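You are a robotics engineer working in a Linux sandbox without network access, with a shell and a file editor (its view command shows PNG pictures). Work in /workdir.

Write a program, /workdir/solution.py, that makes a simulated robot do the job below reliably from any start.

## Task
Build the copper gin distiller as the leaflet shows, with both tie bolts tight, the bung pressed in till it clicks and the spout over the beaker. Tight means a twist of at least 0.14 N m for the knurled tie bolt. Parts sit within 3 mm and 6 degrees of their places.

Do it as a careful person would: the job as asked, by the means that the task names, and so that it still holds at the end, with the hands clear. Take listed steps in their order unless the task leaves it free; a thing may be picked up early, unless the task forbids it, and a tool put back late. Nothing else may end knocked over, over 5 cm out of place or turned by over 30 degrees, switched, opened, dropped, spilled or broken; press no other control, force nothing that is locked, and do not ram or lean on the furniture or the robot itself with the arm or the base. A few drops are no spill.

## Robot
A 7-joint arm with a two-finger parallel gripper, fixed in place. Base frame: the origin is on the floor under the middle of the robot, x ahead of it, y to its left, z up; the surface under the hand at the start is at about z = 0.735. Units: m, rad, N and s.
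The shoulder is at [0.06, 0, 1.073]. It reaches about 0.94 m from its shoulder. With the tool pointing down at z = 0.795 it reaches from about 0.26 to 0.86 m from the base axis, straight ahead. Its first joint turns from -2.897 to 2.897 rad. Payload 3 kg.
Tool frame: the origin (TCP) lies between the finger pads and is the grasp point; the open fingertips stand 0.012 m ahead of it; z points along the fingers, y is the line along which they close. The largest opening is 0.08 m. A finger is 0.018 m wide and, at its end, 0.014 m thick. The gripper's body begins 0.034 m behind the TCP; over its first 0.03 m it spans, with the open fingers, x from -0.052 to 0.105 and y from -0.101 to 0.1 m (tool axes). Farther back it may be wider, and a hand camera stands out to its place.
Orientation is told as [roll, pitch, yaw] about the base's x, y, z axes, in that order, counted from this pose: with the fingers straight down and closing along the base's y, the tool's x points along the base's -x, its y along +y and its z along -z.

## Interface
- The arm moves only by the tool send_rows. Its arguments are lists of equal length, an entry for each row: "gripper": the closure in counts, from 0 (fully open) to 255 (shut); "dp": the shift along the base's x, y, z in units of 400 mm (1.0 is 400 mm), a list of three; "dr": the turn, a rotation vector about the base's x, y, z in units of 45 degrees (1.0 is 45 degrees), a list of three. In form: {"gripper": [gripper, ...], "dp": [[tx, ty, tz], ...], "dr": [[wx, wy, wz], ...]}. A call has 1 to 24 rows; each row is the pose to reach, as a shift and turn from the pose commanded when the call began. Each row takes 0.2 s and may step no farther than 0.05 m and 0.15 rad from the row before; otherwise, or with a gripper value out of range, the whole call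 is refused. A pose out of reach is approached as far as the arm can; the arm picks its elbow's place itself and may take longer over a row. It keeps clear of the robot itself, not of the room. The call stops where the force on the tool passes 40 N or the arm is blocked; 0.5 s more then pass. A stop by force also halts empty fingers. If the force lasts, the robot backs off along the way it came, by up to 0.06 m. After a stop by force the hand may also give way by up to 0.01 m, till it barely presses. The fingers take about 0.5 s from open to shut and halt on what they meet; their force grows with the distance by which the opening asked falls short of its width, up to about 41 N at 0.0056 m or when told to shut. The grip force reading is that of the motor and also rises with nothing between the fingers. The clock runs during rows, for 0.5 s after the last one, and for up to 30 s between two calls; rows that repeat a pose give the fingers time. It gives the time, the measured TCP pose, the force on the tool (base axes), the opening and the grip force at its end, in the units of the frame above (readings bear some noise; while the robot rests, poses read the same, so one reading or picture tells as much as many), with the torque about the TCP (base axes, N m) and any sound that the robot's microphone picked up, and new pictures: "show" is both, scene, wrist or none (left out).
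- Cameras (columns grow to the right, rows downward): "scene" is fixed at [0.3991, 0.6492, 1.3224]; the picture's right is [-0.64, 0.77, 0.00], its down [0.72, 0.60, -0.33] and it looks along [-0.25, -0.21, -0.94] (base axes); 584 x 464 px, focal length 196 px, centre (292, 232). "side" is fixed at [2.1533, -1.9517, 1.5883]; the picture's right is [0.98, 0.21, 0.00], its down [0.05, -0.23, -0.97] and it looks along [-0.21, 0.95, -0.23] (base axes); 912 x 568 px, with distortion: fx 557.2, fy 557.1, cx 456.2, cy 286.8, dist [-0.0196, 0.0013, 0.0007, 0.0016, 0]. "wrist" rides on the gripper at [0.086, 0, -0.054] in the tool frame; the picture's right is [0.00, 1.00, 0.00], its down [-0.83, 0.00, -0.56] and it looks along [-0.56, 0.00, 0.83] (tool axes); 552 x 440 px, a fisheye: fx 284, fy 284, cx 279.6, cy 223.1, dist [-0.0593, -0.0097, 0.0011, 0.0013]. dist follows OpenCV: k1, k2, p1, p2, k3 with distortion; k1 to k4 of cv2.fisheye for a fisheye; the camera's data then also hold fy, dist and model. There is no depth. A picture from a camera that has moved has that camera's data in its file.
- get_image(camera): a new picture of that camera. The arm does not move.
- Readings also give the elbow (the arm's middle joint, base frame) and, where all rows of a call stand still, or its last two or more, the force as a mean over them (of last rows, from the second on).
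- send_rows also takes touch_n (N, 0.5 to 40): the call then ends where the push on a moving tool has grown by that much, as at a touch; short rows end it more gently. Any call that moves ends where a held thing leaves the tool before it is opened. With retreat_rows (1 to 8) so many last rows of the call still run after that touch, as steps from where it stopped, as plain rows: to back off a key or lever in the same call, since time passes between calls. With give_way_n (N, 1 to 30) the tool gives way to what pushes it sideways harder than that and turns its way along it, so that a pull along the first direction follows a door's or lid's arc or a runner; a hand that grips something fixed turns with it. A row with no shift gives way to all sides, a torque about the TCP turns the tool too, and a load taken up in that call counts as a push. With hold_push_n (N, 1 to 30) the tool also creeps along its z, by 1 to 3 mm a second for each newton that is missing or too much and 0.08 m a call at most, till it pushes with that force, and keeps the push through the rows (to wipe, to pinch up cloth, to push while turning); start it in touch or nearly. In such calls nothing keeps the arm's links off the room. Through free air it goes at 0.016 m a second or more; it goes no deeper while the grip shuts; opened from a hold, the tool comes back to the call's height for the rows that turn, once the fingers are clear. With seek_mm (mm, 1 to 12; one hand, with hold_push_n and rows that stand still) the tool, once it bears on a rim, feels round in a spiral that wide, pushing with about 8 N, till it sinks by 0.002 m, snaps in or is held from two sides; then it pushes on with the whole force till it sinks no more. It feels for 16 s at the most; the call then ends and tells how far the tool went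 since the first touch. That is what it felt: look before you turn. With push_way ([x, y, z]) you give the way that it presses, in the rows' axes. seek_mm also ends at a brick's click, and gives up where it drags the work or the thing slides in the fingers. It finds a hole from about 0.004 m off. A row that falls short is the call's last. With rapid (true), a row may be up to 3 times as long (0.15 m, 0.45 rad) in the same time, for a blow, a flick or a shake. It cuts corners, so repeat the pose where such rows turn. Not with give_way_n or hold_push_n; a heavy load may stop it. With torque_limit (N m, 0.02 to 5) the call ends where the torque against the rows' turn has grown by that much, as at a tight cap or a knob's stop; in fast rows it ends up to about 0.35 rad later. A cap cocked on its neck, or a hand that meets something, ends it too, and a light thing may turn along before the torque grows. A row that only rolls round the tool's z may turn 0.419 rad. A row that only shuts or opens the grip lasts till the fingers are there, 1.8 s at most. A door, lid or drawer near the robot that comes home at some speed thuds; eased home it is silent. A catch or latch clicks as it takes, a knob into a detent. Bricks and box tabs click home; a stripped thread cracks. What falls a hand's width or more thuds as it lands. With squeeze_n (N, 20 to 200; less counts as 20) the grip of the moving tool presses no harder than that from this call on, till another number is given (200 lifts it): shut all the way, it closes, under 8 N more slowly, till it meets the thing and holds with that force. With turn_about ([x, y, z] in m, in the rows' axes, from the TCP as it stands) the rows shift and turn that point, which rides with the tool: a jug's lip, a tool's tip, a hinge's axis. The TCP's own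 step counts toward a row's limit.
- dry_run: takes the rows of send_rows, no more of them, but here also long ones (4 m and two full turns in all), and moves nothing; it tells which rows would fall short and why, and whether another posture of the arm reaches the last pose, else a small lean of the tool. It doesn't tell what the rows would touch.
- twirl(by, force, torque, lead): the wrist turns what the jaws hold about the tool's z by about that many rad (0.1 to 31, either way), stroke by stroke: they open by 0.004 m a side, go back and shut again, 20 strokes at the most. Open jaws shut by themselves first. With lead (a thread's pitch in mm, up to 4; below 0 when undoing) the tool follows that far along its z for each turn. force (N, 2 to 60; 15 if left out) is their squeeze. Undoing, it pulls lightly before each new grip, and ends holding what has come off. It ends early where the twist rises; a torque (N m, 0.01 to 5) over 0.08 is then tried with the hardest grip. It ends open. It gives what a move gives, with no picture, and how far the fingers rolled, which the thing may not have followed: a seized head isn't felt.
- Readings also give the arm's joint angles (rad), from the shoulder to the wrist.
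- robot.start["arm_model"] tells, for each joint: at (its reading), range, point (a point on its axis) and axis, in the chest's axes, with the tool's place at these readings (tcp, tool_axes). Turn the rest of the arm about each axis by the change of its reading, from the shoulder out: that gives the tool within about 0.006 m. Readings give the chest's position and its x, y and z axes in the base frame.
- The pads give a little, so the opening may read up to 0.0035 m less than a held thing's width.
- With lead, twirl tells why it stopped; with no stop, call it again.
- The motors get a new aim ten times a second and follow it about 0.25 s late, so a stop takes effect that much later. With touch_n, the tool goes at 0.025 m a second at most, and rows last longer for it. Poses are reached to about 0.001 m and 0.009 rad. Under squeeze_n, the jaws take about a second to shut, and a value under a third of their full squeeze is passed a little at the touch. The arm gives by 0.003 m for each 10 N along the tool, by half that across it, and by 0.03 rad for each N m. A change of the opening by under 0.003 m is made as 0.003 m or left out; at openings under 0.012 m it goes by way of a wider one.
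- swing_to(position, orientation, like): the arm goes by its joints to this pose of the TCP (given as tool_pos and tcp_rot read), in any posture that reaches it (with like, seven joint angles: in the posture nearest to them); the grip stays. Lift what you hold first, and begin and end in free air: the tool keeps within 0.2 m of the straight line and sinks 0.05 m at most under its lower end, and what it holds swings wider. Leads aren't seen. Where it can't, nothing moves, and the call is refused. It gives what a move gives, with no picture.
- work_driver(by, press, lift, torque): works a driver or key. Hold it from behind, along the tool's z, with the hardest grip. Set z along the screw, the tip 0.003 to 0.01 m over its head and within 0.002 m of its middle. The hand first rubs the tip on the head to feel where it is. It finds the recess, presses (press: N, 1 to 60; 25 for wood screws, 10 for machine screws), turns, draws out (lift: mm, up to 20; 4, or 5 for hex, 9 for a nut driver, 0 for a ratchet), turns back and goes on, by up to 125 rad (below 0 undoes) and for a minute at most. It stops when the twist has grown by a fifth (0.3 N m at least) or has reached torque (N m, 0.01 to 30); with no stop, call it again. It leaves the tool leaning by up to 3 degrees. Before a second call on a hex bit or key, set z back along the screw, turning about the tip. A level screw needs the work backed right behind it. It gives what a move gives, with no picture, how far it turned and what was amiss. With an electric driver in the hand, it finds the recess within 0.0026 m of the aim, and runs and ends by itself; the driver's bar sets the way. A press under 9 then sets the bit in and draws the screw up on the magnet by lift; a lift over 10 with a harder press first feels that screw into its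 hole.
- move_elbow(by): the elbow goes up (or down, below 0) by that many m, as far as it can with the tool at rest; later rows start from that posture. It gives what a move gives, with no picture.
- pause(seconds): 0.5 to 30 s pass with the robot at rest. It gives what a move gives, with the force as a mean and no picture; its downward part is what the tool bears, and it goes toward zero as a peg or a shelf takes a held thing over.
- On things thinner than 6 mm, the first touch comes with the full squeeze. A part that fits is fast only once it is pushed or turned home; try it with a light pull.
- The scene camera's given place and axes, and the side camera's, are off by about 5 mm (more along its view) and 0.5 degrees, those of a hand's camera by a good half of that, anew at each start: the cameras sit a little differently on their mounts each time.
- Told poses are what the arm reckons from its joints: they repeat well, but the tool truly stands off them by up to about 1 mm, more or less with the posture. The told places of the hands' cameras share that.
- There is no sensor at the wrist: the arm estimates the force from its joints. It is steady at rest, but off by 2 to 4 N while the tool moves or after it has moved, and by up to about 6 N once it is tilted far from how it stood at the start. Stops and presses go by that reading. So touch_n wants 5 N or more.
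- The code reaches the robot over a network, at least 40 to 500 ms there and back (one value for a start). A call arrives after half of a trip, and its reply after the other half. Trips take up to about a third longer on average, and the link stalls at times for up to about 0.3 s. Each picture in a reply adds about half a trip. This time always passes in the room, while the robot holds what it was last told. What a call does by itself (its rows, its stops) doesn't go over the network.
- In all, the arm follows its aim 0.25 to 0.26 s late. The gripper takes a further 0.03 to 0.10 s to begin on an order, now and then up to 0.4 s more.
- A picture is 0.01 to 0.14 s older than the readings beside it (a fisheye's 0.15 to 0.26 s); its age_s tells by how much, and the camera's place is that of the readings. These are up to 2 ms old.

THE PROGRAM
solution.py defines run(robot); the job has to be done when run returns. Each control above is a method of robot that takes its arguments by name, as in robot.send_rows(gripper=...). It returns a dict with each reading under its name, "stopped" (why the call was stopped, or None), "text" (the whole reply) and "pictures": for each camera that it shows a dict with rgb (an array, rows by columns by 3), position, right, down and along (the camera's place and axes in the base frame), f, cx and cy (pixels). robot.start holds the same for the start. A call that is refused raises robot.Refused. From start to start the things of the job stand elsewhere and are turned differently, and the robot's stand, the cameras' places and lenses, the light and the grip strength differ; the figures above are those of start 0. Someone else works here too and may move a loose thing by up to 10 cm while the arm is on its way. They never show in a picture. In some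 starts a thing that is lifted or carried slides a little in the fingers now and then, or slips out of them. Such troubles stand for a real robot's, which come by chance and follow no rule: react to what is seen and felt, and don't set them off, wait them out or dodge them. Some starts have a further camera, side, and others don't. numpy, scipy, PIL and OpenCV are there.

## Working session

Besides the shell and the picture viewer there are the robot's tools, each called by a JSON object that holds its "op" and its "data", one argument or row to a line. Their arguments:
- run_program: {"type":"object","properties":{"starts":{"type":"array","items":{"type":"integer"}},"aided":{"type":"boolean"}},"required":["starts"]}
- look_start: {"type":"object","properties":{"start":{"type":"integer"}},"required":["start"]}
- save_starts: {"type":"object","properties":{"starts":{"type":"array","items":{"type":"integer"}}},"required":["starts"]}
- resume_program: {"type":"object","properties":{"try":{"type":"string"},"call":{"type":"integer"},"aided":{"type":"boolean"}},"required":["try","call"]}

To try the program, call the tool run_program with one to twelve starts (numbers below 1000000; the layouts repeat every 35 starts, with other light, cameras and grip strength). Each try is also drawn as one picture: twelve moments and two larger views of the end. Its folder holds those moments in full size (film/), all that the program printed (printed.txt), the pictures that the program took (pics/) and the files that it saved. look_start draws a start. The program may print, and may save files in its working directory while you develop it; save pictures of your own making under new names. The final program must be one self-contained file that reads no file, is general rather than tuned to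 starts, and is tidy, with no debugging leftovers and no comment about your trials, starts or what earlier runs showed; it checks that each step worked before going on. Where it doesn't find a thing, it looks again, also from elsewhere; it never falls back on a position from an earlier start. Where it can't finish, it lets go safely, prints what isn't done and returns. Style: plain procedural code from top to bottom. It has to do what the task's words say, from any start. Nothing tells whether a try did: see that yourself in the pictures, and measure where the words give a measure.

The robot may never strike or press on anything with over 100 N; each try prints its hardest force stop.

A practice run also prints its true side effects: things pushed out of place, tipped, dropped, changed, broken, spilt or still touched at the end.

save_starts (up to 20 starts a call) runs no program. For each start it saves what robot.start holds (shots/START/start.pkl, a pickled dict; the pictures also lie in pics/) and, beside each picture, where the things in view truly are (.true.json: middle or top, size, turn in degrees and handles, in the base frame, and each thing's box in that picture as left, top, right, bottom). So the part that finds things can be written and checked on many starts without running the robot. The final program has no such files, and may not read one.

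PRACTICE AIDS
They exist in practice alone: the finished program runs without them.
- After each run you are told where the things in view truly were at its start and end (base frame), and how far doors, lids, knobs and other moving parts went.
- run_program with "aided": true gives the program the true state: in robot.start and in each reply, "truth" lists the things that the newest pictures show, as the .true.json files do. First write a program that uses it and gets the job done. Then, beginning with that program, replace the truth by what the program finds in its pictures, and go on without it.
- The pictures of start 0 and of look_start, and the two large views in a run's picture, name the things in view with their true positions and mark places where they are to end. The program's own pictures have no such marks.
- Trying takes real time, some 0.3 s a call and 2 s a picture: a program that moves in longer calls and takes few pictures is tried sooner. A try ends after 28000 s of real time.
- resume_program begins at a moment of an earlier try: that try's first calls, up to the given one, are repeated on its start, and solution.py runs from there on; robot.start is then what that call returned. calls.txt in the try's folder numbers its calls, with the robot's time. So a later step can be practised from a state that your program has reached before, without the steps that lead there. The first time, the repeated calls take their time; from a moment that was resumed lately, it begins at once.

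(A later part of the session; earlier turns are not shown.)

```bash
cd /workdir/dev; cat head.py m1_arm.py m2_plan.py dbg.py build.py x2.py
```

```text
from itertools import product

import cv2
import numpy as np
from scipy.spatial import cKDTree
from scipy.spatial.transform import Rotation


# ---------------------------------------------------------------- the arm

ARM = {}


def learn_arm(start):
    model = start['arm_model']
    chest = pose(start['chest position'], np.array(start['chest axes']).T)
    tool = pose(model['tcp'], Rotation.from_matrix(np.array(model['tool_axes']).T).as_matrix())
    ARM.update(at=np.array(model['at']), limits=np.array(model['range']), tool=chest @ tool,
               points=carry(chest, model['point']), axes=unit(model['axis']) @ chest[:3, :3].T)


def arm_frames(q):
    """For rows of joint angles: the tool's poses, and the points and axes of the joints."""
    spins = turn((ARM['axes'] * (q - ARM['at'])[..., None]).reshape(-1, 3)).reshape(-1, 7, 3, 3)
    T = np.tile(np.eye(4), (len(q), 1, 1))
    points, axes = np.zeros((2, len(q), 7, 3))
    for i, point in enumerate(ARM['points']):
        points[:, i], axes[:, i] = T[:, :3, :3] @ point + T[:, :3, 3], T[:, :3, :3] @ ARM['axes'][i]
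        T[:, :3, :3] = T[:, :3, :3] @ spins[:, i]
        T[:, :3, 3] = points[:, i] - T[:, :3, :3] @ point
    return T @ ARM['tool'], points, axes


def postures(goals, near=None):
    """Elbow-up joint angles for tool poses, and how awkward each is (infinite where it is out of reach)."""
    goals = np.asarray(goals)
    bearing = np.arctan2(goals[:, 1, 3], goals[:, 0, 3] - ARM['points'][0, 0])
    roll = wrap(bearing - np.arctan2(-goals[:, 0, 1], goals[:, 1, 1]) + 0.785) - 0.785
    q = np.tile([0, 0.3, 0.05, 2.0, 0, 0.9, 0], (len(goals), 1))
    q[:, 0], q[:, 6] = bearing, roll
    if near is not None:
        q[:] = near
    rest, stiff = q * (near is not None), np.array([0, 0, 0.006, 0, 0.001, 0, 0])
    low, high = ARM['limits'][:, 0] + [0.1, 0.1, 0.1, 0.4, 0.1, 0.1, 0.1], ARM['limits'][:, 1] - 0.06
    for _ in range(40):
        tools, points, axes = arm_frames(q)
        twist = Rotation.from_matrix(goals[:, :3, :3] @ tools[:, :3, :3].transpose(0, 2, 1)).as_rotvec()
        miss = np.hstack([goals[:, :3, 3] - tools[:, :3, 3], 0.3 * twist])
        J = np.concatenate([np.cross(axes, tools[:, None, :3, 3] - points), 0.3 * axes], 2)
        excess = np.clip(q, low, high) - q
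        damping = 3e-4 + stiff ** 2 + (excess != 0)
        pull = (J @ miss[..., None])[..., 0] + stiff ** 2 * (rest - q) + excess
        step = np.linalg.solve(J @ J.transpose(0, 2, 1) + damping[:, None] * np.eye(7), pull[..., None])[..., 0]
        q += step / np.maximum(1, np.abs(step).max(1, keepdims=True) / 0.35)
    cramped = np.maximum(0, 0.2 - np.minimum(q - low, high - q))
    awkward = 1.5 * q[:, 2] ** 2 + 0.3 * q[:, 4] ** 2 + 12 * (cramped ** 2).sum(1)
    return q, np.where(np.linalg.norm(miss, axis=1) < 0.001, awkward, np.inf)


def note(reply):
    rotation = Rotation.from_euler('xyz', reply['tcp_rot']).as_matrix() @ DOWNWARD
    STATE.update(tool=pose(reply['tool_pos'], rotation), gap=reply['finger_gap'], q=np.array(reply['joint angles']))
    return reply


def counts(opening):
    return int(np.clip(round(255 * (1 - opening / 0.08)), 0, 255))


def follow(robot, path, **options):
    """Take the tool through a row of poses; the last reply tells whether something stopped it."""
    for poses in np.array_split(path, (len(path) + 19) // 20):
        shifts = poses[:, :3, 3] - STATE['tool'][:3, 3]
        twists = Rotation.from_matrix(poses[:, :3, :3] @ STATE['tool'][:3, :3].T).as_rotvec()
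        reply = note(robot.send_rows(gripper=[STATE['grip']] * len(poses), dp=(shifts / 0.4).tolist(),
                                     dr=(twists / (np.pi / 4)).tolist(), **options))
        if reply['stopped'] or 'out of reach' in reply['text']:
            return {**reply, 'stopped': reply['stopped'] or 'out of reach'}
    return reply


def move(robot, goal, stride=0.04, rest=0, **options):
    """Take the tool straight to the goal, by rows of that stride, and let it rest there for some more."""
    start = STATE['tool']
    shift, twist = goal[:3, 3] - start[:3, 3], Rotation.from_matrix(goal[:3, :3] @ start[:3, :3].T).as_rotvec()
    rows = int(max(np.linalg.norm(shift) / stride, np.linalg.norm(twist) / min(0.13, 15 * stride))) + 1
    shares = np.minimum(1, np.arange(1, rows + rest + 1) / rows)[:, None]
    return follow(robot, pose(start[:3, 3] + shares * shift, turn(shares * twist) @ start[:3, :3]), **options)


def set_jaws(robot, opening, rows=1, **options):
    STATE['grip'] = counts(opening)
    return note(robot.send_rows(gripper=[STATE['grip']] * rows, dp=[[0, 0, 0]] * rows, dr=[[0, 0, 0]] * rows, **options))


def swing(robot, goal, q):
    """Go by the joints to a pose, in the posture nearest to q; False if the robot refuses."""
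    angles = Rotation.from_matrix(goal[:3, :3] @ DOWNWARD).as_euler('xyz')
    try:
        return not note(robot.swing_to(position=goal[:3, 3].tolist(), orientation=angles.tolist(), like=q.tolist()))['stopped']
    except robot.Refused:
        return False


def snap(robot):
    return make_view(robot.get_image(camera='wrist')['pictures']['wrist'], STATE['gap'])


def leaning(yaw, lean):
    """The tool's axes when it is turned by yaw and leans about its closing line, the fingers away from the camera."""
    return turn_z(yaw) @ turn(np.multiply.outer(lean, [0.0, -1.0, 0.0])) @ DOWNWARD


# ---------------------------------------------------------------- keeping clear

HAND = np.array([[(-0.025, -0.104, -0.17), (0.025, 0.104, -0.034)], [(-0.033, -0.07, -0.17), (0.033, 0.07, -0.05)],
                 [(-0.052, -0.025, -0.1), (0.106, 0.025, -0.036)], [(-0.047, -0.047, -0.29), (0.047, 0.047, -0.09)]])
FINGER = np.array([[(-0.01, 0, -0.012), (0.01, 0.0145, 0.012)], [(-0.0105, 0, -0.024), (0.0105, 0.022, -0.008)],
                   [(-0.0105, 0, -0.036), (0.0105, 0.028, -0.02)]])
MARGIN = 0.025


def thin(points, cell):
    points = points[np.argsort(-points[:, 2])]
    return points[np.unique(np.floor(points / cell).astype(int) @ [1, 2000, 4000000], return_index=True)[1]]


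def cloud(things):
    return np.vstack([carry(thing['T'], SHAPES[thing['kind']]['hull']) for thing in things])


def others(*left_out):
    return [thing for thing in THINGS if not any(thing is other for other in left_out)]


def box_distance(boxes, tools, points):
    """For each tool pose, the distance from boxes in its axes (and their mirror images) to the nearest point."""
    out = np.ones(len(tools))
    for some in np.array_split(np.arange(len(tools)), len(tools) * len(points) // 200000 + 1):
        local = (tools[some, :3, :3].transpose(0, 2, 1) @ (points.T - tools[some, :3, 3:])).astype(np.float32)
        local[:, 1] = np.abs(local[:, 1])
        for low, high in boxes[..., None].astype(np.float32):
            beyond = np.maximum(np.maximum(low - local, local - high), 0)
            out[some] = np.minimum(out[some], np.sqrt((beyond * beyond).sum(1).min(1, initial=1)))
    return out


def corners(boxes):
    points = np.vstack([lattice(*box.T) for box in boxes])
    return np.vstack([points, points * [1, -1, 1]])


def hand_room(tools, opening, points):
    """For tool poses: how far the fingers stay from the points and from the ground, and the hand from both."""
    fingers, centre = FINGER + [0, opening / 2, 0], tools[:, :3, 3].mean(0)
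    far = np.linalg.norm(points - centre, axis=1) - np.linalg.norm(tools[:, :3, 3] - centre, axis=1).max()
    return (box_distance(fingers, tools, thin(points[far < 0.09], 0.003)), height_over_ground(tools, corners(fingers)),
            np.minimum(box_distance(HAND, tools, thin(points[far < 0.31], 0.007)), height_over_ground(tools, corners(HAND))))


def arm_room(q, tree):
    """For rows of joint angles: how far the forearm, which bulges to one side, stays from things and from the ground."""
    _, joints, axes = arm_frames(q)
    forearm = np.linspace(joints[:, 3], joints[:, 5], 7, axis=1)
    balls = np.concatenate([forearm, forearm[:, 3:] + 0.06 * axes[:, 5:6]], 1)
    return np.minimum(tree.query(balls)[0], balls[..., 2] - STATE['mat'][2, 3]).min(1) - 0.07


def room_at(q, held=None, cruising=True):
    """For rows of joint angles, the least room that arm, hand and a held thing have. Cruising, they also keep
    over the height of tall parts whose place isn't known."""
    points, tools = thin(cloud(others(held)), 0.007), arm_frames(q)[0]
    tree = cKDTree(points)
    fingers, tips, hand = hand_room(tools, STATE['gap'], points)
    floor = 0.175 * bool(cruising and {'bolt', 'condenser'} & set(missing()))
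    room = [arm_room(q, tree), fingers, tips - floor, hand]
    if held:
        load = thin(carry(held['hold'], SHAPES[held['kind']]['hull']), 0.008)
        places = (tools[:, :3, :3] @ load.T + tools[:, :3, 3:]).transpose(0, 2, 1)
        room += [height_over_ground(tools, load) - floor, tree.query(places, distance_upper_bound=0.05)[0].min(1)]
    return np.min(room, 0)


def perches(T, held):
    """Ways up from T into free air, one for each height, that swerve in or out as far as the arm and things nearby
    need: each as its poses and the joint angles at its top."""
    cells = np.array([(level, side) for level in range(14) for side in range(-8, 9) if abs(side) <= level])
    goals = shifted(T, cells @ [0.03 * UP, 0.018 * unit((T[:3, 3] - ARM['points'][0]) * [1, 1, 0])])
    q, cost = postures(goals)
    room = room_at(q, held, False)
    cost = 0.3 * cost + 5 * ramp(room, 0.015, 0) ** 2 + np.where((room > 0.005) | (cells[:, 1] == 0), 0, np.inf)
    ways, best = {0: (0, [0])}, [[0]]
    for level in range(1, 14):
        ways = {side: min((total + cost[k] + 0.12 * abs(side - below), way + [k])
                          for below, (total, way) in ways.items() if abs(side - below) <= 1)
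                for k, (height, side) in enumerate(cells) if height == level}
        best += [way for total, way in [min(ways.values())] if np.isfinite(total)]
    tops = [way[-1] for way in best]
    return [(goals[way], q[way[-1]]) for way, room in zip(best, room_at(q[tops], held)) if room > MARGIN]


def travel(robot, goal, held=None):
    """Bring the tool to the goal, as low over the things in between as is safe. False if it did not get there."""
    routes = [(up, down, q1) for (up, _), (down, q1) in product(perches(STATE['tool'], held), perches(goal, held))]
    tops = np.array([(up[-1, 2, 3], down[-1, 2, 3]) for up, down, _ in routes]).reshape(-1, 2)
    for k in np.argsort(tops.max(1) + 0.4 * tops.sum(1)):
        up, down, q1 = routes[k]
        q = np.linspace(postures(up[-1:], STATE['q'])[0][0], q1, 400)
        tools = arm_frames(q)[0]
        strides = np.maximum(np.linalg.norm(np.diff(tools[:, :3, 3], axis=0), axis=1) / 0.038,
                             np.linalg.norm(np.diff(tools[:, :3, :3], axis=0), axis=(1, 2)) / 0.17)
        rows = np.r_[np.flatnonzero(np.diff(np.cumsum(strides).astype(int))), -1]
        if all(room_at(some, held).min() > MARGIN for some in (q[rows[::-3]], np.linspace(q[0], q1, 2 * len(rows) + 1))):
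            break
    else:
        return False
    if len(up) > 1 and follow(robot, up[1:])['stopped']:
        return False
    for some in np.array_split(rows, (len(rows) + 13) // 14):
        if follow(robot, tools[some])['stopped']:
            return False
        planned = q[some[-1]]
        if np.abs(STATE['q'] - planned).max() > 0.4 and room_at(np.linspace(STATE['q'], planned, 9), held).min() > 0.015:
            swing(robot, STATE['tool'], planned)
    return not follow(robot, np.vstack([down[::-1], [goal, goal]]))['stopped']


# ---------------------------------------------------------------- choosing a grip

# Where a part can be gripped: its width there, the height of the fingertips on it, and how far off its axis (mm).
GRIPS = dict(beaker=[(42, 34), (42, 43), (42, 12)], thermometer=[(30, 23), (30, 26)], bung=[(22.8, 13.5), (22.8, 9)],
             plate=[(10.5, 15), (58, 0)], cap=[(22, 2.5), (22, 5), (22, -2)], glass=[(55, 10), (55, 18), (55, 2)],
             chamber=[(58, 20), (58, 28), (58, 8)], basket=[(44, 20), (44, 6)], head=[(20.6, 32.5), (58, 0)], bolt=[(22, 157.5), (22, 152)],
             condenser=[(20.6, 161), (38, 132), (38, 85)], pipe=[(11.8, 42), (11.8, 15.5, -62.5), (11.8, 15.5, 62.5)])
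UNSTEADY = ('thermometer', 'bolt', 'condenser', 'pipe')
SPARE, STANDOFF, LEANS, CROSSWISE = 0.011, 0.07, np.radians(np.arange(-75, 56, 5)), np.radians(-75)


def backed(tools, distance):
    return shifted(tools, -distance * tools[..., :3, 2])


def grip_on(tips, lean, yaw):
    """The tool in a part's axes: astride its axis, leaning, with the fingertips' lowest corner at the given height."""
    R = leaning(yaw, lean)
    lowest = (lattice([-0.01, 0.01], [0], [-0.009, 0.012]) @ R[2]).min()
    pad = R @ [-0.004 * np.clip(2 * R[2, 0], -1, 1), 0, 0.006]
    return pose([-pad[0], -pad[1], tips - lowest], R)


def strain(tools, clear_of, openings, points):
    """What speaks against tool poses: little room there or on the way in, and an awkward arm."""
    cost = np.where(height_over_ground(tools, corners(HAND)) > 0.004, 0, np.inf)
    clear_of = np.broadcast_to(clear_of, (len(tools), 3))
    for opening in np.unique(openings):
        for share in (0, 0.3, 0.65):
            live = np.flatnonzero(np.isfinite(cost) & (openings == opening))
            if len(live):
                fingers, tips, hand = hand_room(shifted(tools[live], share * clear_of[live]), opening, points)
                tight = 4 * ramp(fingers, 0.009, 0) ** 2 + 4 * ramp(hand, 0.022, 0) ** 2 + 2 * ramp(tips, 0.002, 0) ** 2
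                cost[live] = np.maximum(cost[live], np.where((fingers > 0.0005) & (tips > 0.0005) & (hand > 0.004), tight, np.inf))
    for share in (0, 1):
        live = np.flatnonzero(np.isfinite(cost))
        if len(live):
            q, awkward = postures(shifted(tools[live], share * clear_of[live]))
            cost[live] += 0.5 * awkward + np.where(arm_room(q, cKDTree(thin(points, 0.01))) > 0.01, 0, np.inf)
    return cost


def clear_of_itself(kind, grips, widths, spare):
    """Which grips, with the fingers open by so much more on each side, leave the part itself untouched."""
    own = thin(SHAPES[kind]['hull'], 0.003)
    clear = box_distance(HAND, grips, own) > 0.006
    for width in np.unique(widths):
        clear[widths == width] &= box_distance(FINGER + [0, width / 2 + spare, 0], grips[widths == width], own) > 0
    return clear


def ways_to_take(thing, points, sides):
    """Grips on a thing, a row for each place and lean with a column for each side: the tool's poses in the thing's axes,
    the widths, and what speaks against each. The camera should see the condenser's spout and a fallen bolt's tip."""
    kind, T = thing['kind'], thing['T']
    level = np.arctan2(T[2, 1], T[2, 0]) if kind in ROUND else 0
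    yaws, grips, widths, cost = level + np.arange(sides) * 2 * np.pi / sides, [], [], []
    for rank, (width, tips, *aside) in enumerate(GRIPS[kind]):
        for lean, shallow in lattice(np.radians(np.arange(-170, 181, 10 if sides < 30 else 5)), [0, 0.004][:1 + int(T[2, 2] < 0.8)]):
            row = shifted(backed(pose(rotation=turn_z(yaws)) @ grip_on(tips / 1000, lean, 0), shallow), [sum(aside) / 1000, 0, 0])
            dislike = 1.5 * np.arccos(np.clip(-(T @ row)[:, 2, 2], -1, 1)) ** 2 + 0.12 * rank + 150 * shallow
            dislike += 0.3 * lean ** 2 + 2 * (abs(width - GRIPS[kind][0][0]) > 1 or len(aside))
            dislike += 1.5 * ramp(row[:, 1, 0], 0.4, 0.9) * (kind == 'condenser')
            dislike += min(7, 900 * (lean - CROSSWISE) ** 2) * (kind == 'bolt' and T[2, 2] < 0.8)
            if kind == 'pipe':
                dislike[np.arange(sides) % (sides // 2) != sides // 4 * len(aside)] = np.inf
            grips, widths, cost = grips + [row], widths + [[width / 1000] * sides], cost + [dislike]
    grips, widths, cost = np.array(grips), np.array(widths), np.array(cost)
    cost[(T @ grips)[..., 2, 2] > -0.3] = np.inf
    cost += 40 * np.linalg.norm((middle(kind, T) - (T @ grips)[..., :3, 3])[..., :2], axis=-1) * (T[2, 2] < 0.8)
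    live = np.isfinite(cost)
    cost[live] += np.where(clear_of_itself(kind, grips[live], widths[live], 0.0022), 0, np.inf)
    live = np.isfinite(cost)
    picks = T @ grips[live]
    cost[live] += strain(picks, -STANDOFF * picks[:, :3, 2], widths[live] + SPARE, points)
    return grips, widths, cost


def choose_grip(thing, seat):
    """The best grip with which a thing can be taken and seated, as (cost, tool in the thing's axes, width)."""
    kind, points = thing['kind'], cloud(others(thing))
    for sides in (24, 72):
        grips, widths, taking = ways_to_take(thing, points, sides)
        live, giving = np.isfinite(taking).any(1), np.full(taking.shape, np.inf)
        places = (seat @ grips[live]).reshape(-1, 4, 4)
        giving[live] = strain(places, 0.05 * UP, widths[live].ravel() + 0.008, points).reshape(-1, sides)
        turns = range(0, sides, 1 if kind in ROUND else sides if kind == 'condenser' else sides // 2)
        cost = taking + np.min([np.roll(giving, k, 1) for k in turns], 0)
        if cost.min() < 7:
            break
    best = np.unravel_index(cost.argmin(), cost.shape)
    return cost[best], grips[best], widths[best]


def nips(thing):
    """Lines through a thing, as it lies, that are about level and meet its skin squarely at both ends: rows of their
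    middles, headings, slopes and lengths."""
    skin, T = SHAPES[thing['kind']]['skin'], thing['T']
    skin = skin[np.abs(skin[:, 3:6] @ T[2, :3]) < 0.56]
    places, normals = carry(T, skin[:, :3]), skin[:, 3:6] @ T[:3, :3].T
    i, j = np.nonzero(normals @ normals.T < -0.95)
    spans, ways = places[i] - places[j], unit(normals[i] - normals[j])
    ways = unit(ways * np.where(np.abs(ways[:, 2:]) < 0.35, [1, 1, 0], 1))
    widths = (spans * ways).sum(1)
    found = np.c_[(places[i] + places[j]) / 2, np.arctan2(ways[:, 1], ways[:, 0]), np.arcsin(ways[:, 2]), np.round(widths * 500) / 500]
    found = found[(widths > 0.004) & (widths < 0.062) & (np.linalg.norm(spans - ways * widths[:, None], axis=1) < 0.0035)]
    return found[np.unique(np.round(found / [0.006, 0.006, 0.006, 0.25, 0.5, 0.01]), axis=0, return_index=True)[1]]


def releases(kind, holds):
    """For a part's poses in the tool (rows) and the hand's leans (columns): how far it would drop when let go as low as the
    hand can get, and what speaks against that. It should end upright, or else on its side, but not upside down again."""
    ups, hull = leaning(0, LEANS)[:, 2], spread(SHAPES[kind]['hull'][::-1], 100)
    part = (ups @ holds[:, :3, :3] @ hull.T).min(-1) + holds[:, :3, 3] @ ups.T
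    fall = np.maximum(0, part - np.minimum((ups @ corners(HAND).T).min(1) - 0.008, (ups @ corners(FINGER).T).min(1) - 0.003))
    tilt = angle_between(holds[:, None, :3, 2], ups)
    ill = np.where((tilt > 0.06) & (kind in UNSTEADY) | (kind == 'bolt'), 2.5 + np.abs(tilt - 1.4), tilt)
    return fall, 100 * fall + 3 * ill + 15 * np.maximum(0, tilt - (1.2 if kind in ('plate', 'head') else 1.65)) + LEANS ** 2


def choose_pinch(thing, *ignored):
    """The best grip with which a thing can at least be moved, and turned toward upright: as from choose_grip."""
    kind, T, lines = thing['kind'], thing['T'], nips(thing)
    if not len(lines):
        return np.inf, None, 0
    ways = lattice(np.radians([-55, -45, -35, -20, 0, 15, 25, 35]), [0, -0.006, 0.006], [0.002, 0.006, 0.01])
    lines = spread(lines, 250) if len(lines) > 250 else lines
    (*places, yaws, slopes, widths), (leans, asides, depths) = np.repeat(lines, len(ways), 0).T, np.tile(ways, (len(lines), 1)).T
    R = turn_z(yaws - np.pi / 2) @ turn(np.outer(slopes, [1, 0, 0])) @ leaning(0, leans)
    tools = pose(np.transpose(places), R) @ pose(np.c_[asides, 0 * asides, -depths])
    grips = inverse(T) @ tools
    cost = 40 * np.linalg.norm((middle(kind, T) - tools[:, :3, 3])[:, :2], axis=1) + leans ** 2 + 8 * slopes ** 2
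    cost += np.where(clear_of_itself(kind, grips, widths, 0.0045), 3e4 * asides ** 2 + 2e4 * depths ** 2, np.inf)
    live = np.isfinite(cost)
    cost[live] += releases(kind, inverse(grips[live]))[1].min(1)
    cost[live] += strain(tools[live], -STANDOFF * tools[live, :3, 2], widths[live] + SPARE, cloud(others(thing, *ignored)))
    return cost.min(), grips[cost.argmin()], widths[cost.argmin()]


def choose_release(thing):
    """The tool's pose for putting the held part on a free place of the mat, turned as well as the hand can, and so that it
    won't roll off; None if there is none."""
    kind, points = thing['kind'], cloud(others(thing))
    spots = carry(STATE['mat'], lattice(np.arange(-0.3, 0.41, 0.035), np.arange(-0.16, -0.05, 0.035), [0]))
    room = np.minimum(cKDTree(points[:, :2]).query(spots[:, :2])[0], size_of(kind) + 0.09)
    far = np.abs(np.linalg.norm(spots[:, :2], axis=1) - 0.56)
    spots = spots[np.argsort(0.03 * np.linalg.norm(spots - STATE['tool'][:3, 3], axis=1) + 0.15 * far - room)[:16:2]]
    (falls,), (ills,) = releases(kind, thing['hold'][None])
    which, yaws, leans = lattice(range(len(spots)), range(0, 360, 30), range(len(LEANS))).T
    rotations = leaning(heading(STATE['mat']) + np.radians(yaws), LEANS[leans]) @ thing['hold'][:3, :3]
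    tools = resting(kind, spots[which] + (0.001 + falls[leans, None]) * UP, rotations) @ inverse(thing['hold'])
    cost = ills[leans] + np.cos(np.radians(yaws)) ** 2 + 0.1 * which + strain(tools, 0.05 * UP, thing['width'] + 0.008, points)
    return tools[cost.argmin()] if np.isfinite(cost.min()) else None


import pickle as _pk, time as _tm, traceback as _tb, sys as _sys
_LOG=open('log.txt','w'); _REC=[]; _N=[0,0.0]; _TR={}
def _say(*a): print(f'[{_N[0]} {_N[1]:.0f}s]',*a,file=_LOG,flush=True)
def _mm(v): return np.round(np.asarray(v)*1000,1).tolist()
def _slim(): return [{k:v for k,v in t.items() if k!='views'} for t in THINGS]
def _inbase(T):
    E=inverse(built()[0]['T'])@T
    return f"{_mm(E[:3,3])} tilt {np.degrees(np.arccos(min(1,E[2,2]))):.1f}"
def report(*a):
    _say('REPORT',*[_inbase(x['T']) if isinstance(x,dict) else round(x,4) if isinstance(x,float) else x for x in a])
class _Robot:
    def __init__(s,r): s.r=r; s.start=r.start; s.Refused=r.Refused
    def __getattr__(s,name):
        def call(**k):
            try: r=getattr(s.r,name)(**k)
            except s.r.Refused as e: _say(name,'REFUSED',e); raise
            _N[0]+=1; _N[1]=r.get('t',_N[1])
            if 'truth' in r: _TR[_N[0]]=r['truth']
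            opts={a:b for a,b in k.items() if a not in('by','gripper','dp','dr','position','orientation','like','camera')}
            if name!='get_image' and (opts or r.get('stopped') or 'reach' in r['text'] or r.get('sound')):
                extra={a:b for a,b in r.items() if a not in ('t','tool_pos','tcp_rot','ft_force','torque','finger_gap','finger_force','joint angles','elbow','text','pictures','truth','chest position','chest axes','mean force','stopped','stops so far',"joints allow a turn about the tool's z of") and b is not None and not a.startswith('stopped in')}
                _say('  ',name,opts,'F',np.round(r['ft_force'],1).tolist(),'M',np.round(r['torque'],2).tolist(),'gap',r['finger_gap'],extra or '',_inbase(pose(r['tool_pos'])) if 'limit' in (r['stopped'] or '') and THINGS else '',(r['stopped'] or '').split(';')[0][:110])
            return r
        return call
def _wrap(name,after):
    f=globals()[name]
    def g(*a,**k):
        t0=_tm.process_time(); pre=_slim(); r=f(*a,**k); after(a,r,pre,_tm.process_time()-t0); return r
    globals()[name]=g
def _rec(tag,view): _REC.append(dict(tag=tag,call=view.get('call'),gap=view['gap'],things=_slim(),lens=STATE['lens'],balance=STATE['balance'],mat=STATE['mat'],tool=STATE['tool']))
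def _old(pre,thing): return pre[[t is thing for t in THINGS].index(True)]
_wrap('snap',lambda a,r,pre,dt:r.update(call=_N[0]))
_wrap('confirm',lambda a,r,pre,dt:(_say('confirm',a[0]['kind'],r,round(a[0]['score'],2),'d',_mm(middle(a[0]['kind'],a[0]['T'])-middle(a[0]['kind'],_old(pre,a[0])['T'])),_inbase(a[0]['T'])),_rec('confirm '+a[0]['kind'],a[1])))
def _gh(a,r,pre,dt):
    o=_old(pre,a[0])['hold']; n=a[0]['hold']; k=a[0]['kind']; _REC.append(dict(tag='hold',call=_N[0],kind=k,old=o,new=n,tool=STATE['tool'],doubt=a[2],state={}))
    _say('hold',k,round(a[0]['score'],2),'d',_mm(middle(k,n)-middle(k,o)),'rot',np.degrees(Rotation.from_matrix(n[:3,:3]@o[:3,:3].T).as_rotvec()).round(1).tolist())
_wrap('gauge_hold',_gh)
_wrap('gauge_still',lambda a,r,pre,dt:(_say('still d',_mm(THINGS[0]['T'][:3,3]-pre[0]['T'][:3,3]),*[t['kind']+' '+_inbase(t['T']) for t in a[1] if t['kind']!='base']),_rec('still',a[0])))
_wrap('take_stock',lambda a,r,pre,dt:_say('stock',f'{dt:.0f}s',*[f"{t['kind']} {t['score']:.2f} {_inbase(t['T'])};" for t in THINGS[len(pre):]],'MISSING',missing()))
_wrap('choose_grip',lambda a,r,pre,dt:_say('grip' if r[0]<5 else 'GRIP',a[0]['kind'],f'{r[0]:.1f} lean {np.degrees(np.arctan2(r[1][2,0],-r[1][2,2])):.0f} w{r[2]*1000:.0f} {dt:.1f}s'))
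_wrap('choose_pinch',lambda a,r,pre,dt:_say('PINCH',a[0]['kind'],f'{r[0]:.1f} w{r[2]*1000:.0f} {dt:.1f}s',r[1] is not None and _mm(r[1][:3,3]),r[1] is not None and round(np.degrees(np.arccos(-(a[0]['T']@r[1])[2,2]*.9999)))))
_wrap('pick_out',lambda a,r,pre,dt:_say('pick_out',r is not None,f'{dt:.0f}s'))
_wrap('matches',lambda a,r,pre,dt:_REC.append(dict(tag='matches',kind=a[0],calls=[(v['call'],v['gap']) for v in a[1]],guesses=a[3],count=a[4],spots=(a[2].min(0),a[2].max(0)) if len(a[2]) else None,found=r[:6],call=_N[0],things=pre,state=dict(STATE),arm=ARM)))
_wrap('seated',lambda a,r,pre,dt:(r or _say('NOT SEATED'),_rec('seated '+a[1]['kind'],a[3][0])))
_wrap('take',lambda a,r,pre,dt:r or _say('TAKE FAILED'))
_wrap('travel',lambda a,r,pre,dt:(not r or dt>3) and _say('travel',r,f'{dt:.1f}s'))
def _ck(a,r,pre,dt):
    _REC.append(dict(tag='state',call=_N[0],things=_slim(),state=dict(STATE),arm=ARM)); _say('DONE' if r is not False else 'FAILED',a[1])
_wrap('do_step',_ck)
_wrap('fasten',lambda a,r,pre,dt:_ck((0,'fasten'),r,pre,dt))
_wrap('survey',lambda a,r,pre,dt:_ck((0,'survey'),r,pre,dt))
_IDS={116035: 0, 194423: 1, 114244: 2, 84848: 3, 205433: 4, 119263: 5, 86612: 6, 73710: 7, 81700: 8, 91107: 9, 81756: 10, 114267: 11, 108141: 12, 125499: 13, 91147: 14, 116008: 15, 92872: 16, 152941: 17, 89415: 18, 92938: 19, 114210: 20, 122770: 21, 121014: 22, 91103: 23, 119270: 24, 127234: 25, 108135: 26, 86622: 27, 89348: 28, 122742: 29, 122734: 30, 81672: 31, 108071: 32, 116038: 33, 125434: 34}
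_S=[-1]
_run=run
def run(robot):
    w=robot.start.get('pictures',{}).get('scene'); _S[0]=_IDS.get(int(round(float(np.dot(w['position'],[1e4,3e4,7e4])))),-1) if w else -1; _say('start',_S[0])
    try: _run(_Robot(robot))
    except Exception: _say(*[l for l in _tb.format_exc().splitlines() if '^^' not in l and '~~' not in l and '_tm.' not in l and 'in g' not in l][-7:]); print(_tb.format_exc()[-60:])
    _say('END cpu',_tm.process_time())
    _pk.dump(dict(rec=_REC,truth=_TR),open('rec.pkl','wb'))
import sys
MODS=['head.py','v1_shapes.py','v2_kit.py','v3_vision.py','v4_find.py','m1_arm.py','m2_plan.py','m3_look.py','m4_job.py','m5_bolts.py']
text=''
for m in MODS+sys.argv[1:]: text+=('\n\n' if text else '')+open(m).read().strip('\n')+'\n'
open('../solution.py','w').write(text); compile(text,'s','exec'); print(len(text.splitlines()),'lines')
_fasten=fasten
def fasten(robot): return _fasten(robot) if _S[0] in (7,) else True
```

```bash
cd /workdir/dev; cat v1_shapes.py v2_kit.py
```

```text
# ---------------------------------------------------------------- geometry

UP = np.array([0.0, 0.0, 1.0])
DOWNWARD = np.diag([-1.0, 1.0, -1.0])


def unit(v):
    v = np.asarray(v, float)
    return v / (np.linalg.norm(v, axis=-1, keepdims=True) + 1e-12)


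def ramp(x, low, high):
    return np.clip((x - low) / (high - low), 0, 1)


def wrap(angle):
    return (angle + np.pi) % (2 * np.pi) - np.pi


def turn(rotvec):
    return Rotation.from_rotvec(rotvec).as_matrix()


def turn_z(angle):
    return turn(np.multiply.outer(angle, UP))


def turn_between(a, b):
    axis = np.cross(unit(a), unit(b))
    if np.linalg.norm(axis) < 1e-9:
        axis = 1e-9 * np.cross(a, [1.0, 0.3, 0.2])
    return turn(unit(axis) * angle_between(a, b))


def angle_between(a, b):
    return np.arccos(np.clip((unit(a) * unit(b)).sum(-1), -1, 1))


def pose(position=(0, 0, 0), rotation=np.eye(3)):
    """One 4 x 4 pose, or an array of them."""
    T = np.zeros(np.broadcast_shapes(np.shape(position)[:-1], np.shape(rotation)[:-2]) + (4, 4))
    T[..., :3, :3], T[..., :3, 3], T[..., 3, 3] = rotation, position, 1
    return T


def inverse(T):
    return np.linalg.inv(T)


def carry(T, points):
    return np.asarray(points, float) @ T[:3, :3].T + T[:3, 3]


def shifted(T, shift):
    return pose(T[..., :3, 3] + shift, T[..., :3, :3])


def heading(T):
    return float(np.arctan2(T[1, 0], T[0, 0]))


def lattice(*axes):
    return np.stack(np.meshgrid(*axes, indexing='ij'), -1).reshape(-1, len(axes))


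def spread(rows, count):
    """So many rows, taken evenly from an array."""
    return rows[(np.arange(count) * 0.618034 % 1 * len(rows)).astype(int)]


# ---------------------------------------------------------------- the kit (sizes in mm)

COPPER, BRASS, RED, WHITE, PALE, DULL, ANY = range(7)


def make_shape(bodies=(), rods=(), sheets=(), clear=False):
    """A shape, in metres, from turned bodies (x, y, profile of (radius, height, colour)), rods (from, to, radius,
    colour) and sheets (corner, two sides, colour): its sharp rims, its round flanks, its skin and what it fills."""
    rims, flanks, lines, skin, solids, starts = [], [], [], [], [], []
    for x, y, profile in bodies:
        starts.append(len(skin))
        rz = np.array([p[:2] for p in profile], float)
        low = rz[:, 1].min()
        grid = np.zeros((int((rz[:, 1].max() - low) * 4) + 4, int(rz[:, 0].max() * 4) + 4), np.uint8)
        cv2.fillPoly(grid, [np.round((rz - [0, low]) * 4).astype(np.int32) + [0, 1]], 1)
        solids.append((x, y, low, cv2.erode(grid, np.ones((5, 5), np.uint8)) > 0))
        for i, (r, z, colour) in enumerate(profile):
            dr, dz = rz[(i + 1) % len(rz)] - rz[i]
            before, after = unit(rz[i] - rz[i - 1]), unit([dr, dz])
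            bend = np.arctan2(before[0] * after[1] - before[1] * after[0], before @ after)
            if r > 0 and (abs(bend) > 0.42 or colour != profile[i - 1][2]):
                for a in np.linspace(0, 2 * np.pi, int(24 + 1.8 * r), endpoint=False):
                    rims.append((x + r * np.cos(a), y + r * np.sin(a), z, -np.sin(a), np.cos(a), 0, 1 if bend > 0 else 0.4))
            count = max(1, round(np.hypot(dr, dz) / 3))
            for s in (np.arange(count) + 0.5) / count:
                radius = r + s * dr
                if dz > 0:
                    flanks.append((x, y, radius, z + s * dz, dr / dz))
                for a in np.linspace(0, 2 * np.pi, int(1.5 * radius), endpoint=False) + 2.4 * s * count:
                    skin.append((x + radius * np.cos(a), y + radius * np.sin(a), z + s * dz,
                                 after[1] * np.cos(a), after[1] * np.sin(a), -after[0], colour))
    for a, b, radius, colour in rods:
        starts.append(len(skin))
        a, b = np.array(a, float), np.array(b, float)
        count = max(1, round(np.linalg.norm(b - a) / (3 if radius else 5)))
        side = unit(np.cross(b - a, [0.5, 0.6, 0.7]))
        for s in (np.arange(count) + 0.5) / count:
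            normals = turn(np.outer(np.arange(6) * np.pi / 3 + 2.4 * s * count, unit(b - a))) @ side
            lines.append((*(a + s * (b - a)), *unit(b - a), radius))
            skin += [(*(a + s * (b - a) + radius * n), *n, colour) for n in normals[:6 if radius else 1]]
    for corner, u, v, colour in sheets:
        starts.append(len(skin))
        shares = lattice(*[np.linspace(0, 1, int(np.linalg.norm(side) / 12) + 2) for side in (u, v)])
        skin += [(*p, *unit(np.cross(u, v)), colour) for p in corner + shares @ [u, v]]
    metric = [0.001] * 3 + [1] * 4
    rims, skin = np.reshape(rims, (-1, 7)) * metric, np.array(skin) * metric
    hull = np.vstack([skin[:, :3], rims[:, :3]])
    return dict(rims=rims, skin=skin, hull=hull, middle=(hull.min(0) + hull.max(0)) / 2, sketches={},
                pieces=[spread(piece, 150) for piece in np.split(skin[:, :3], starts[1:])],
                flanks=np.reshape(flanks, (-1, 5)) * [0.001, 0.001, 0.001, 0.001, 1],
                lines=np.reshape(lines, (-1, 7)) * [0.001, 0.001, 0.001, 1, 1, 1, 0.001], solids=solids, clear=clear, bodies=bodies)


def turned(colour, *points, at=(0, 0)):
    return *at, [(*p, colour)[:3] for p in points]


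def tube(at, outer, bore, low, high, colour=BRASS):
    return turned(colour, (bore, low), (outer, low), (outer, high), (bore, high), at=at)


def bent(points, radius, colour):
    return [(a, b, radius, colour) for a, b in zip(points, points[1:])]


def frame(x0, x1, y0, y1, z):
    return bent([(x0, y0, z), (x1, y0, z), (x1, y1, z), (x0, y1, z), (x0, y0, z)], 0, ANY)


def crate(width, depth, height, colour):
    x, y = width / 2, depth / 2
    walls = [((-x, -y, 0), (width, 0, 0)), ((x, -y, 0), (0, depth, 0)), ((-x, y, 0), (0, -depth, 0))]
    return make_shape(rods=frame(-x, x, -y, y, height), sheets=[(*wall, (0, 0, height), colour) for wall in walls]
                      + [((-x, -y, height), (width, 0, 0), (0, depth, 0), ANY)])


NUTS, WELL, PORT, POST, RING = [(0, -46), (0, 46)], (-39.8, -26.9), (-39.8, 26.9), (125, 0), (125, -52)
SPOUT = (bent([(0, -19, 41.5), (0, -47, 35.8), (0, -53, 27), (0, -53.5, 4)], 3.3, COPPER)
         + [((0, 19, z), (0, 34, z), 2.8, BRASS) for z in (67, 125.5)])
KNOB = [(11.25, 152, BRASS), (11.2, 166, BRASS), (9.4, 168, BRASS), (0, 168)]
SHAPES = dict(
    base=make_shape(
        [turned(COPPER, (0, 12), (60.5, 12), (65.4, 20.5), (65, 66.3), (58.1, 76.8), (24, 77.5, DULL), (0, 77.5)),
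         tube((0, 0), 29, 24.4, 77.5, 88), tube(WELL, 7, 4, 77.5, 102), tube(PORT, 11.5, 7.3, 77.5, 91.5),
         tube(RING, 25.2, 22.4, 12, 18), *[tube(nut, 8, 3.9, 77.5, 89.5) for nut in NUTS],
         turned(BRASS, (0, 12), (19.8, 12), (19.8, 13.6), (8.5, 20), (8.5, 80), (16.2, 86), (17, 110.5), (12.6, 110.2),
                (12.6, 89.2), (0, 89.2), at=POST)], frame(-75, 175, -80, 80, 12)),
    plate=make_shape([turned(COPPER, (0, 0), (22.5, 0), (22.5, 3.8), (28.8, 3.8), (29, 9), (23.6, 9.3), (21.3, 12.9), (6, 13),
                             (6.1, 22.2), (4.7, 23.7), (0, 23.7))]),
    cap=make_shape([turned(BRASS, (6.5, 0), (11, 0), (11, 11.6), (9.5, 14.1), (0, 15.5), (0, 11), (6.5, 11))]),
    glass=make_shape([turned(WHITE, (24.2, 0), (27.6, 0), (27.8, 2), (27.4, 2, ANY), (27.3, 26.2), (28.1, 26.4), (28, 28.2),
                             (23.7, 28.2, ANY))]),
    chamber=make_shape([turned(COPPER, (0, 0), (22.5, 0), (22.5, 4), (29, 4), (29, 40.1), (24.7, 40.1), (24.5, 8), (0, 8))]),
    basket=make_shape([turned(DULL, (0, 0), (22, 0), (22.2, 26), (20.2, 26), (20, 20), (0, 20))]),
    head=make_shape([turned(COPPER, (0, 0), (22.5, 0), (22.5, 4), (29, 4), (29, 10), (23.5, 10), (22.5, 17), (18, 25),
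                            (10.5, 31, BRASS), (10.5, 44, BRASS), (7.3, 44, BRASS), (7, 31), (0, 31)),
                     *[tube(nut, 10.5, 4.2, 4, 10, COPPER) for nut in NUTS]]),
    condenser=make_shape(
        [turned(COPPER, (0, 0, BRASS), (11.6, 0, BRASS), (11.6, 22), (19, 28), (19, 135, BRASS), (19, 140), (19, 151.2),
                (10.5, 159.5, BRASS), (10.5, 174, BRASS), (7.4, 174, BRASS), (7, 159.5), (0, 159.5))], SPOUT),
    spout=make_shape(rods=SPOUT),
    thermometer=make_shape([turned(ANY, (0, 0), (2.45, 0), (2.45, 25), (15, 26.2), (15, 36.2), (13.6, 37.2, PALE), (0, 37.2))]),
    beaker=make_shape([turned(DULL, (0, 0), (21, 0), (21, 55), (19, 55), (19, 3), (0, 3))], clear=True),
    bung=make_shape([turned(RED, (0, 0), (5, 0), (6.4, 3), (6.4, 11.7), (11.9, 11.7), (11.9, 23.7), (10.45, 25.7), (0, 25.7))]),
    bolt=make_shape([turned(ANY, (0, 0), (2.6, 0), (2.8, 152, BRASS), *KNOB)]),
    knob=make_shape([turned(BRASS, (0, 152), *KNOB)]),
    tip=make_shape([turned(DULL, (0, 0), (2.4, 0), (2.5, 12), (2.3, 14), (0, 22))]),
    sheath=make_shape([tube((0, 0), 11, 4, 0, 50, ANY)]),
    pipe=make_shape(rods=bent([(-62.5, 0, 0), (-62.5, 0, 34), (-60.2, 0, 42.7), (-53.8, 0, 49.2), (-45, 0, 51.5), (45, 0, 51.5),
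                               (53.8, 0, 49.2), (60.2, 0, 42.7), (62.5, 0, 34), (62.5, 0, 0)], 5.9, COPPER)),
    holders=make_shape([tube((-60, -165), 15, 7, 0, 13.5, ANY), tube((320, -200), 10.5, 4, 0, 25, ANY),
                        tube((435, -40), 20, 12.5, 0, 21, ANY), *[tube((x, -125), 14, 7, 0, 14, ANY) for x in (242.5, 367.5)],
                        *[tube((x, 50), 11, 4, 0, 50, ANY) for x in (400, 460)],
                        *[turned(ANY, (0, 0), (16, 0), (16, 7), (0, 7), at=(-145, y)) for y in (35, -55, -145)]]),
    leaflet=make_shape(rods=bent([(-205, 0, 0), (205, 0, 0), (205, 148, 256), (-205, 148, 256), (-205, 0, 0)], 0, ANY),
                       sheets=[((-205, 0, 0), (410, 0, 0), (0, 148, 256), WHITE)]),
    bin=crate(228, 300, 100, DULL),
    box=crate(157, 149, 76, ANY),
    counter=crate(200, 240, 208, ANY))
TABLE, TABLE_FRONT, MAT, MAT_HEIGHT = 0.735, -0.285, (-0.388, 0.488, -0.245, 0.082), 0.009
BOARD, BOARD_HEIGHT, BOILER_RADIUS, BOILER_HEIGHT = (-0.075, 0.175, -0.08, 0.08), 0.012, 0.058, 0.0775
COUNTER = (0.692, 0.232, -MAT_HEIGHT)
PADS, PAD_RADIUS, PAD_HEIGHT = [(-0.145, 0.035), (-0.145, -0.055), (-0.145, -0.145)], 0.016, 0.007
HOLDERS = dict(bolt=[(0.4, 0.05, 0.025), (0.46, 0.05, 0.025)], pipe=[(0.305, -0.125, 0.007)])
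ROUND = ('plate', 'cap', 'glass', 'chamber', 'basket', 'thermometer', 'beaker', 'bung', 'bolt', 'sheath')

# How a part can lie once it has fallen over: its tilt and its turn about its own axis (degrees).
LIES = dict(plate=[(150, 0), (90, 0)], cap=[(90, 0), (180, 0)], glass=[(90, 0)], chamber=[(90, 0), (180, 0)],
            basket=[(90, 0), (180, 0)], beaker=[(90, 0), (180, 0)], bung=[(60, 0), (90, 0), (180, 0)],
            thermometer=[(66, 0), (90, 0), (180, 0)], bolt=[(88, 0)], pipe=[(90, 0)],
            head=[(119, 73), (119, 110), (144, 0), (180, 0)],
            condenser=[(90, 76), (90, 284), (104, 28), (104, 332), (90, 120), (90, 240)])
```

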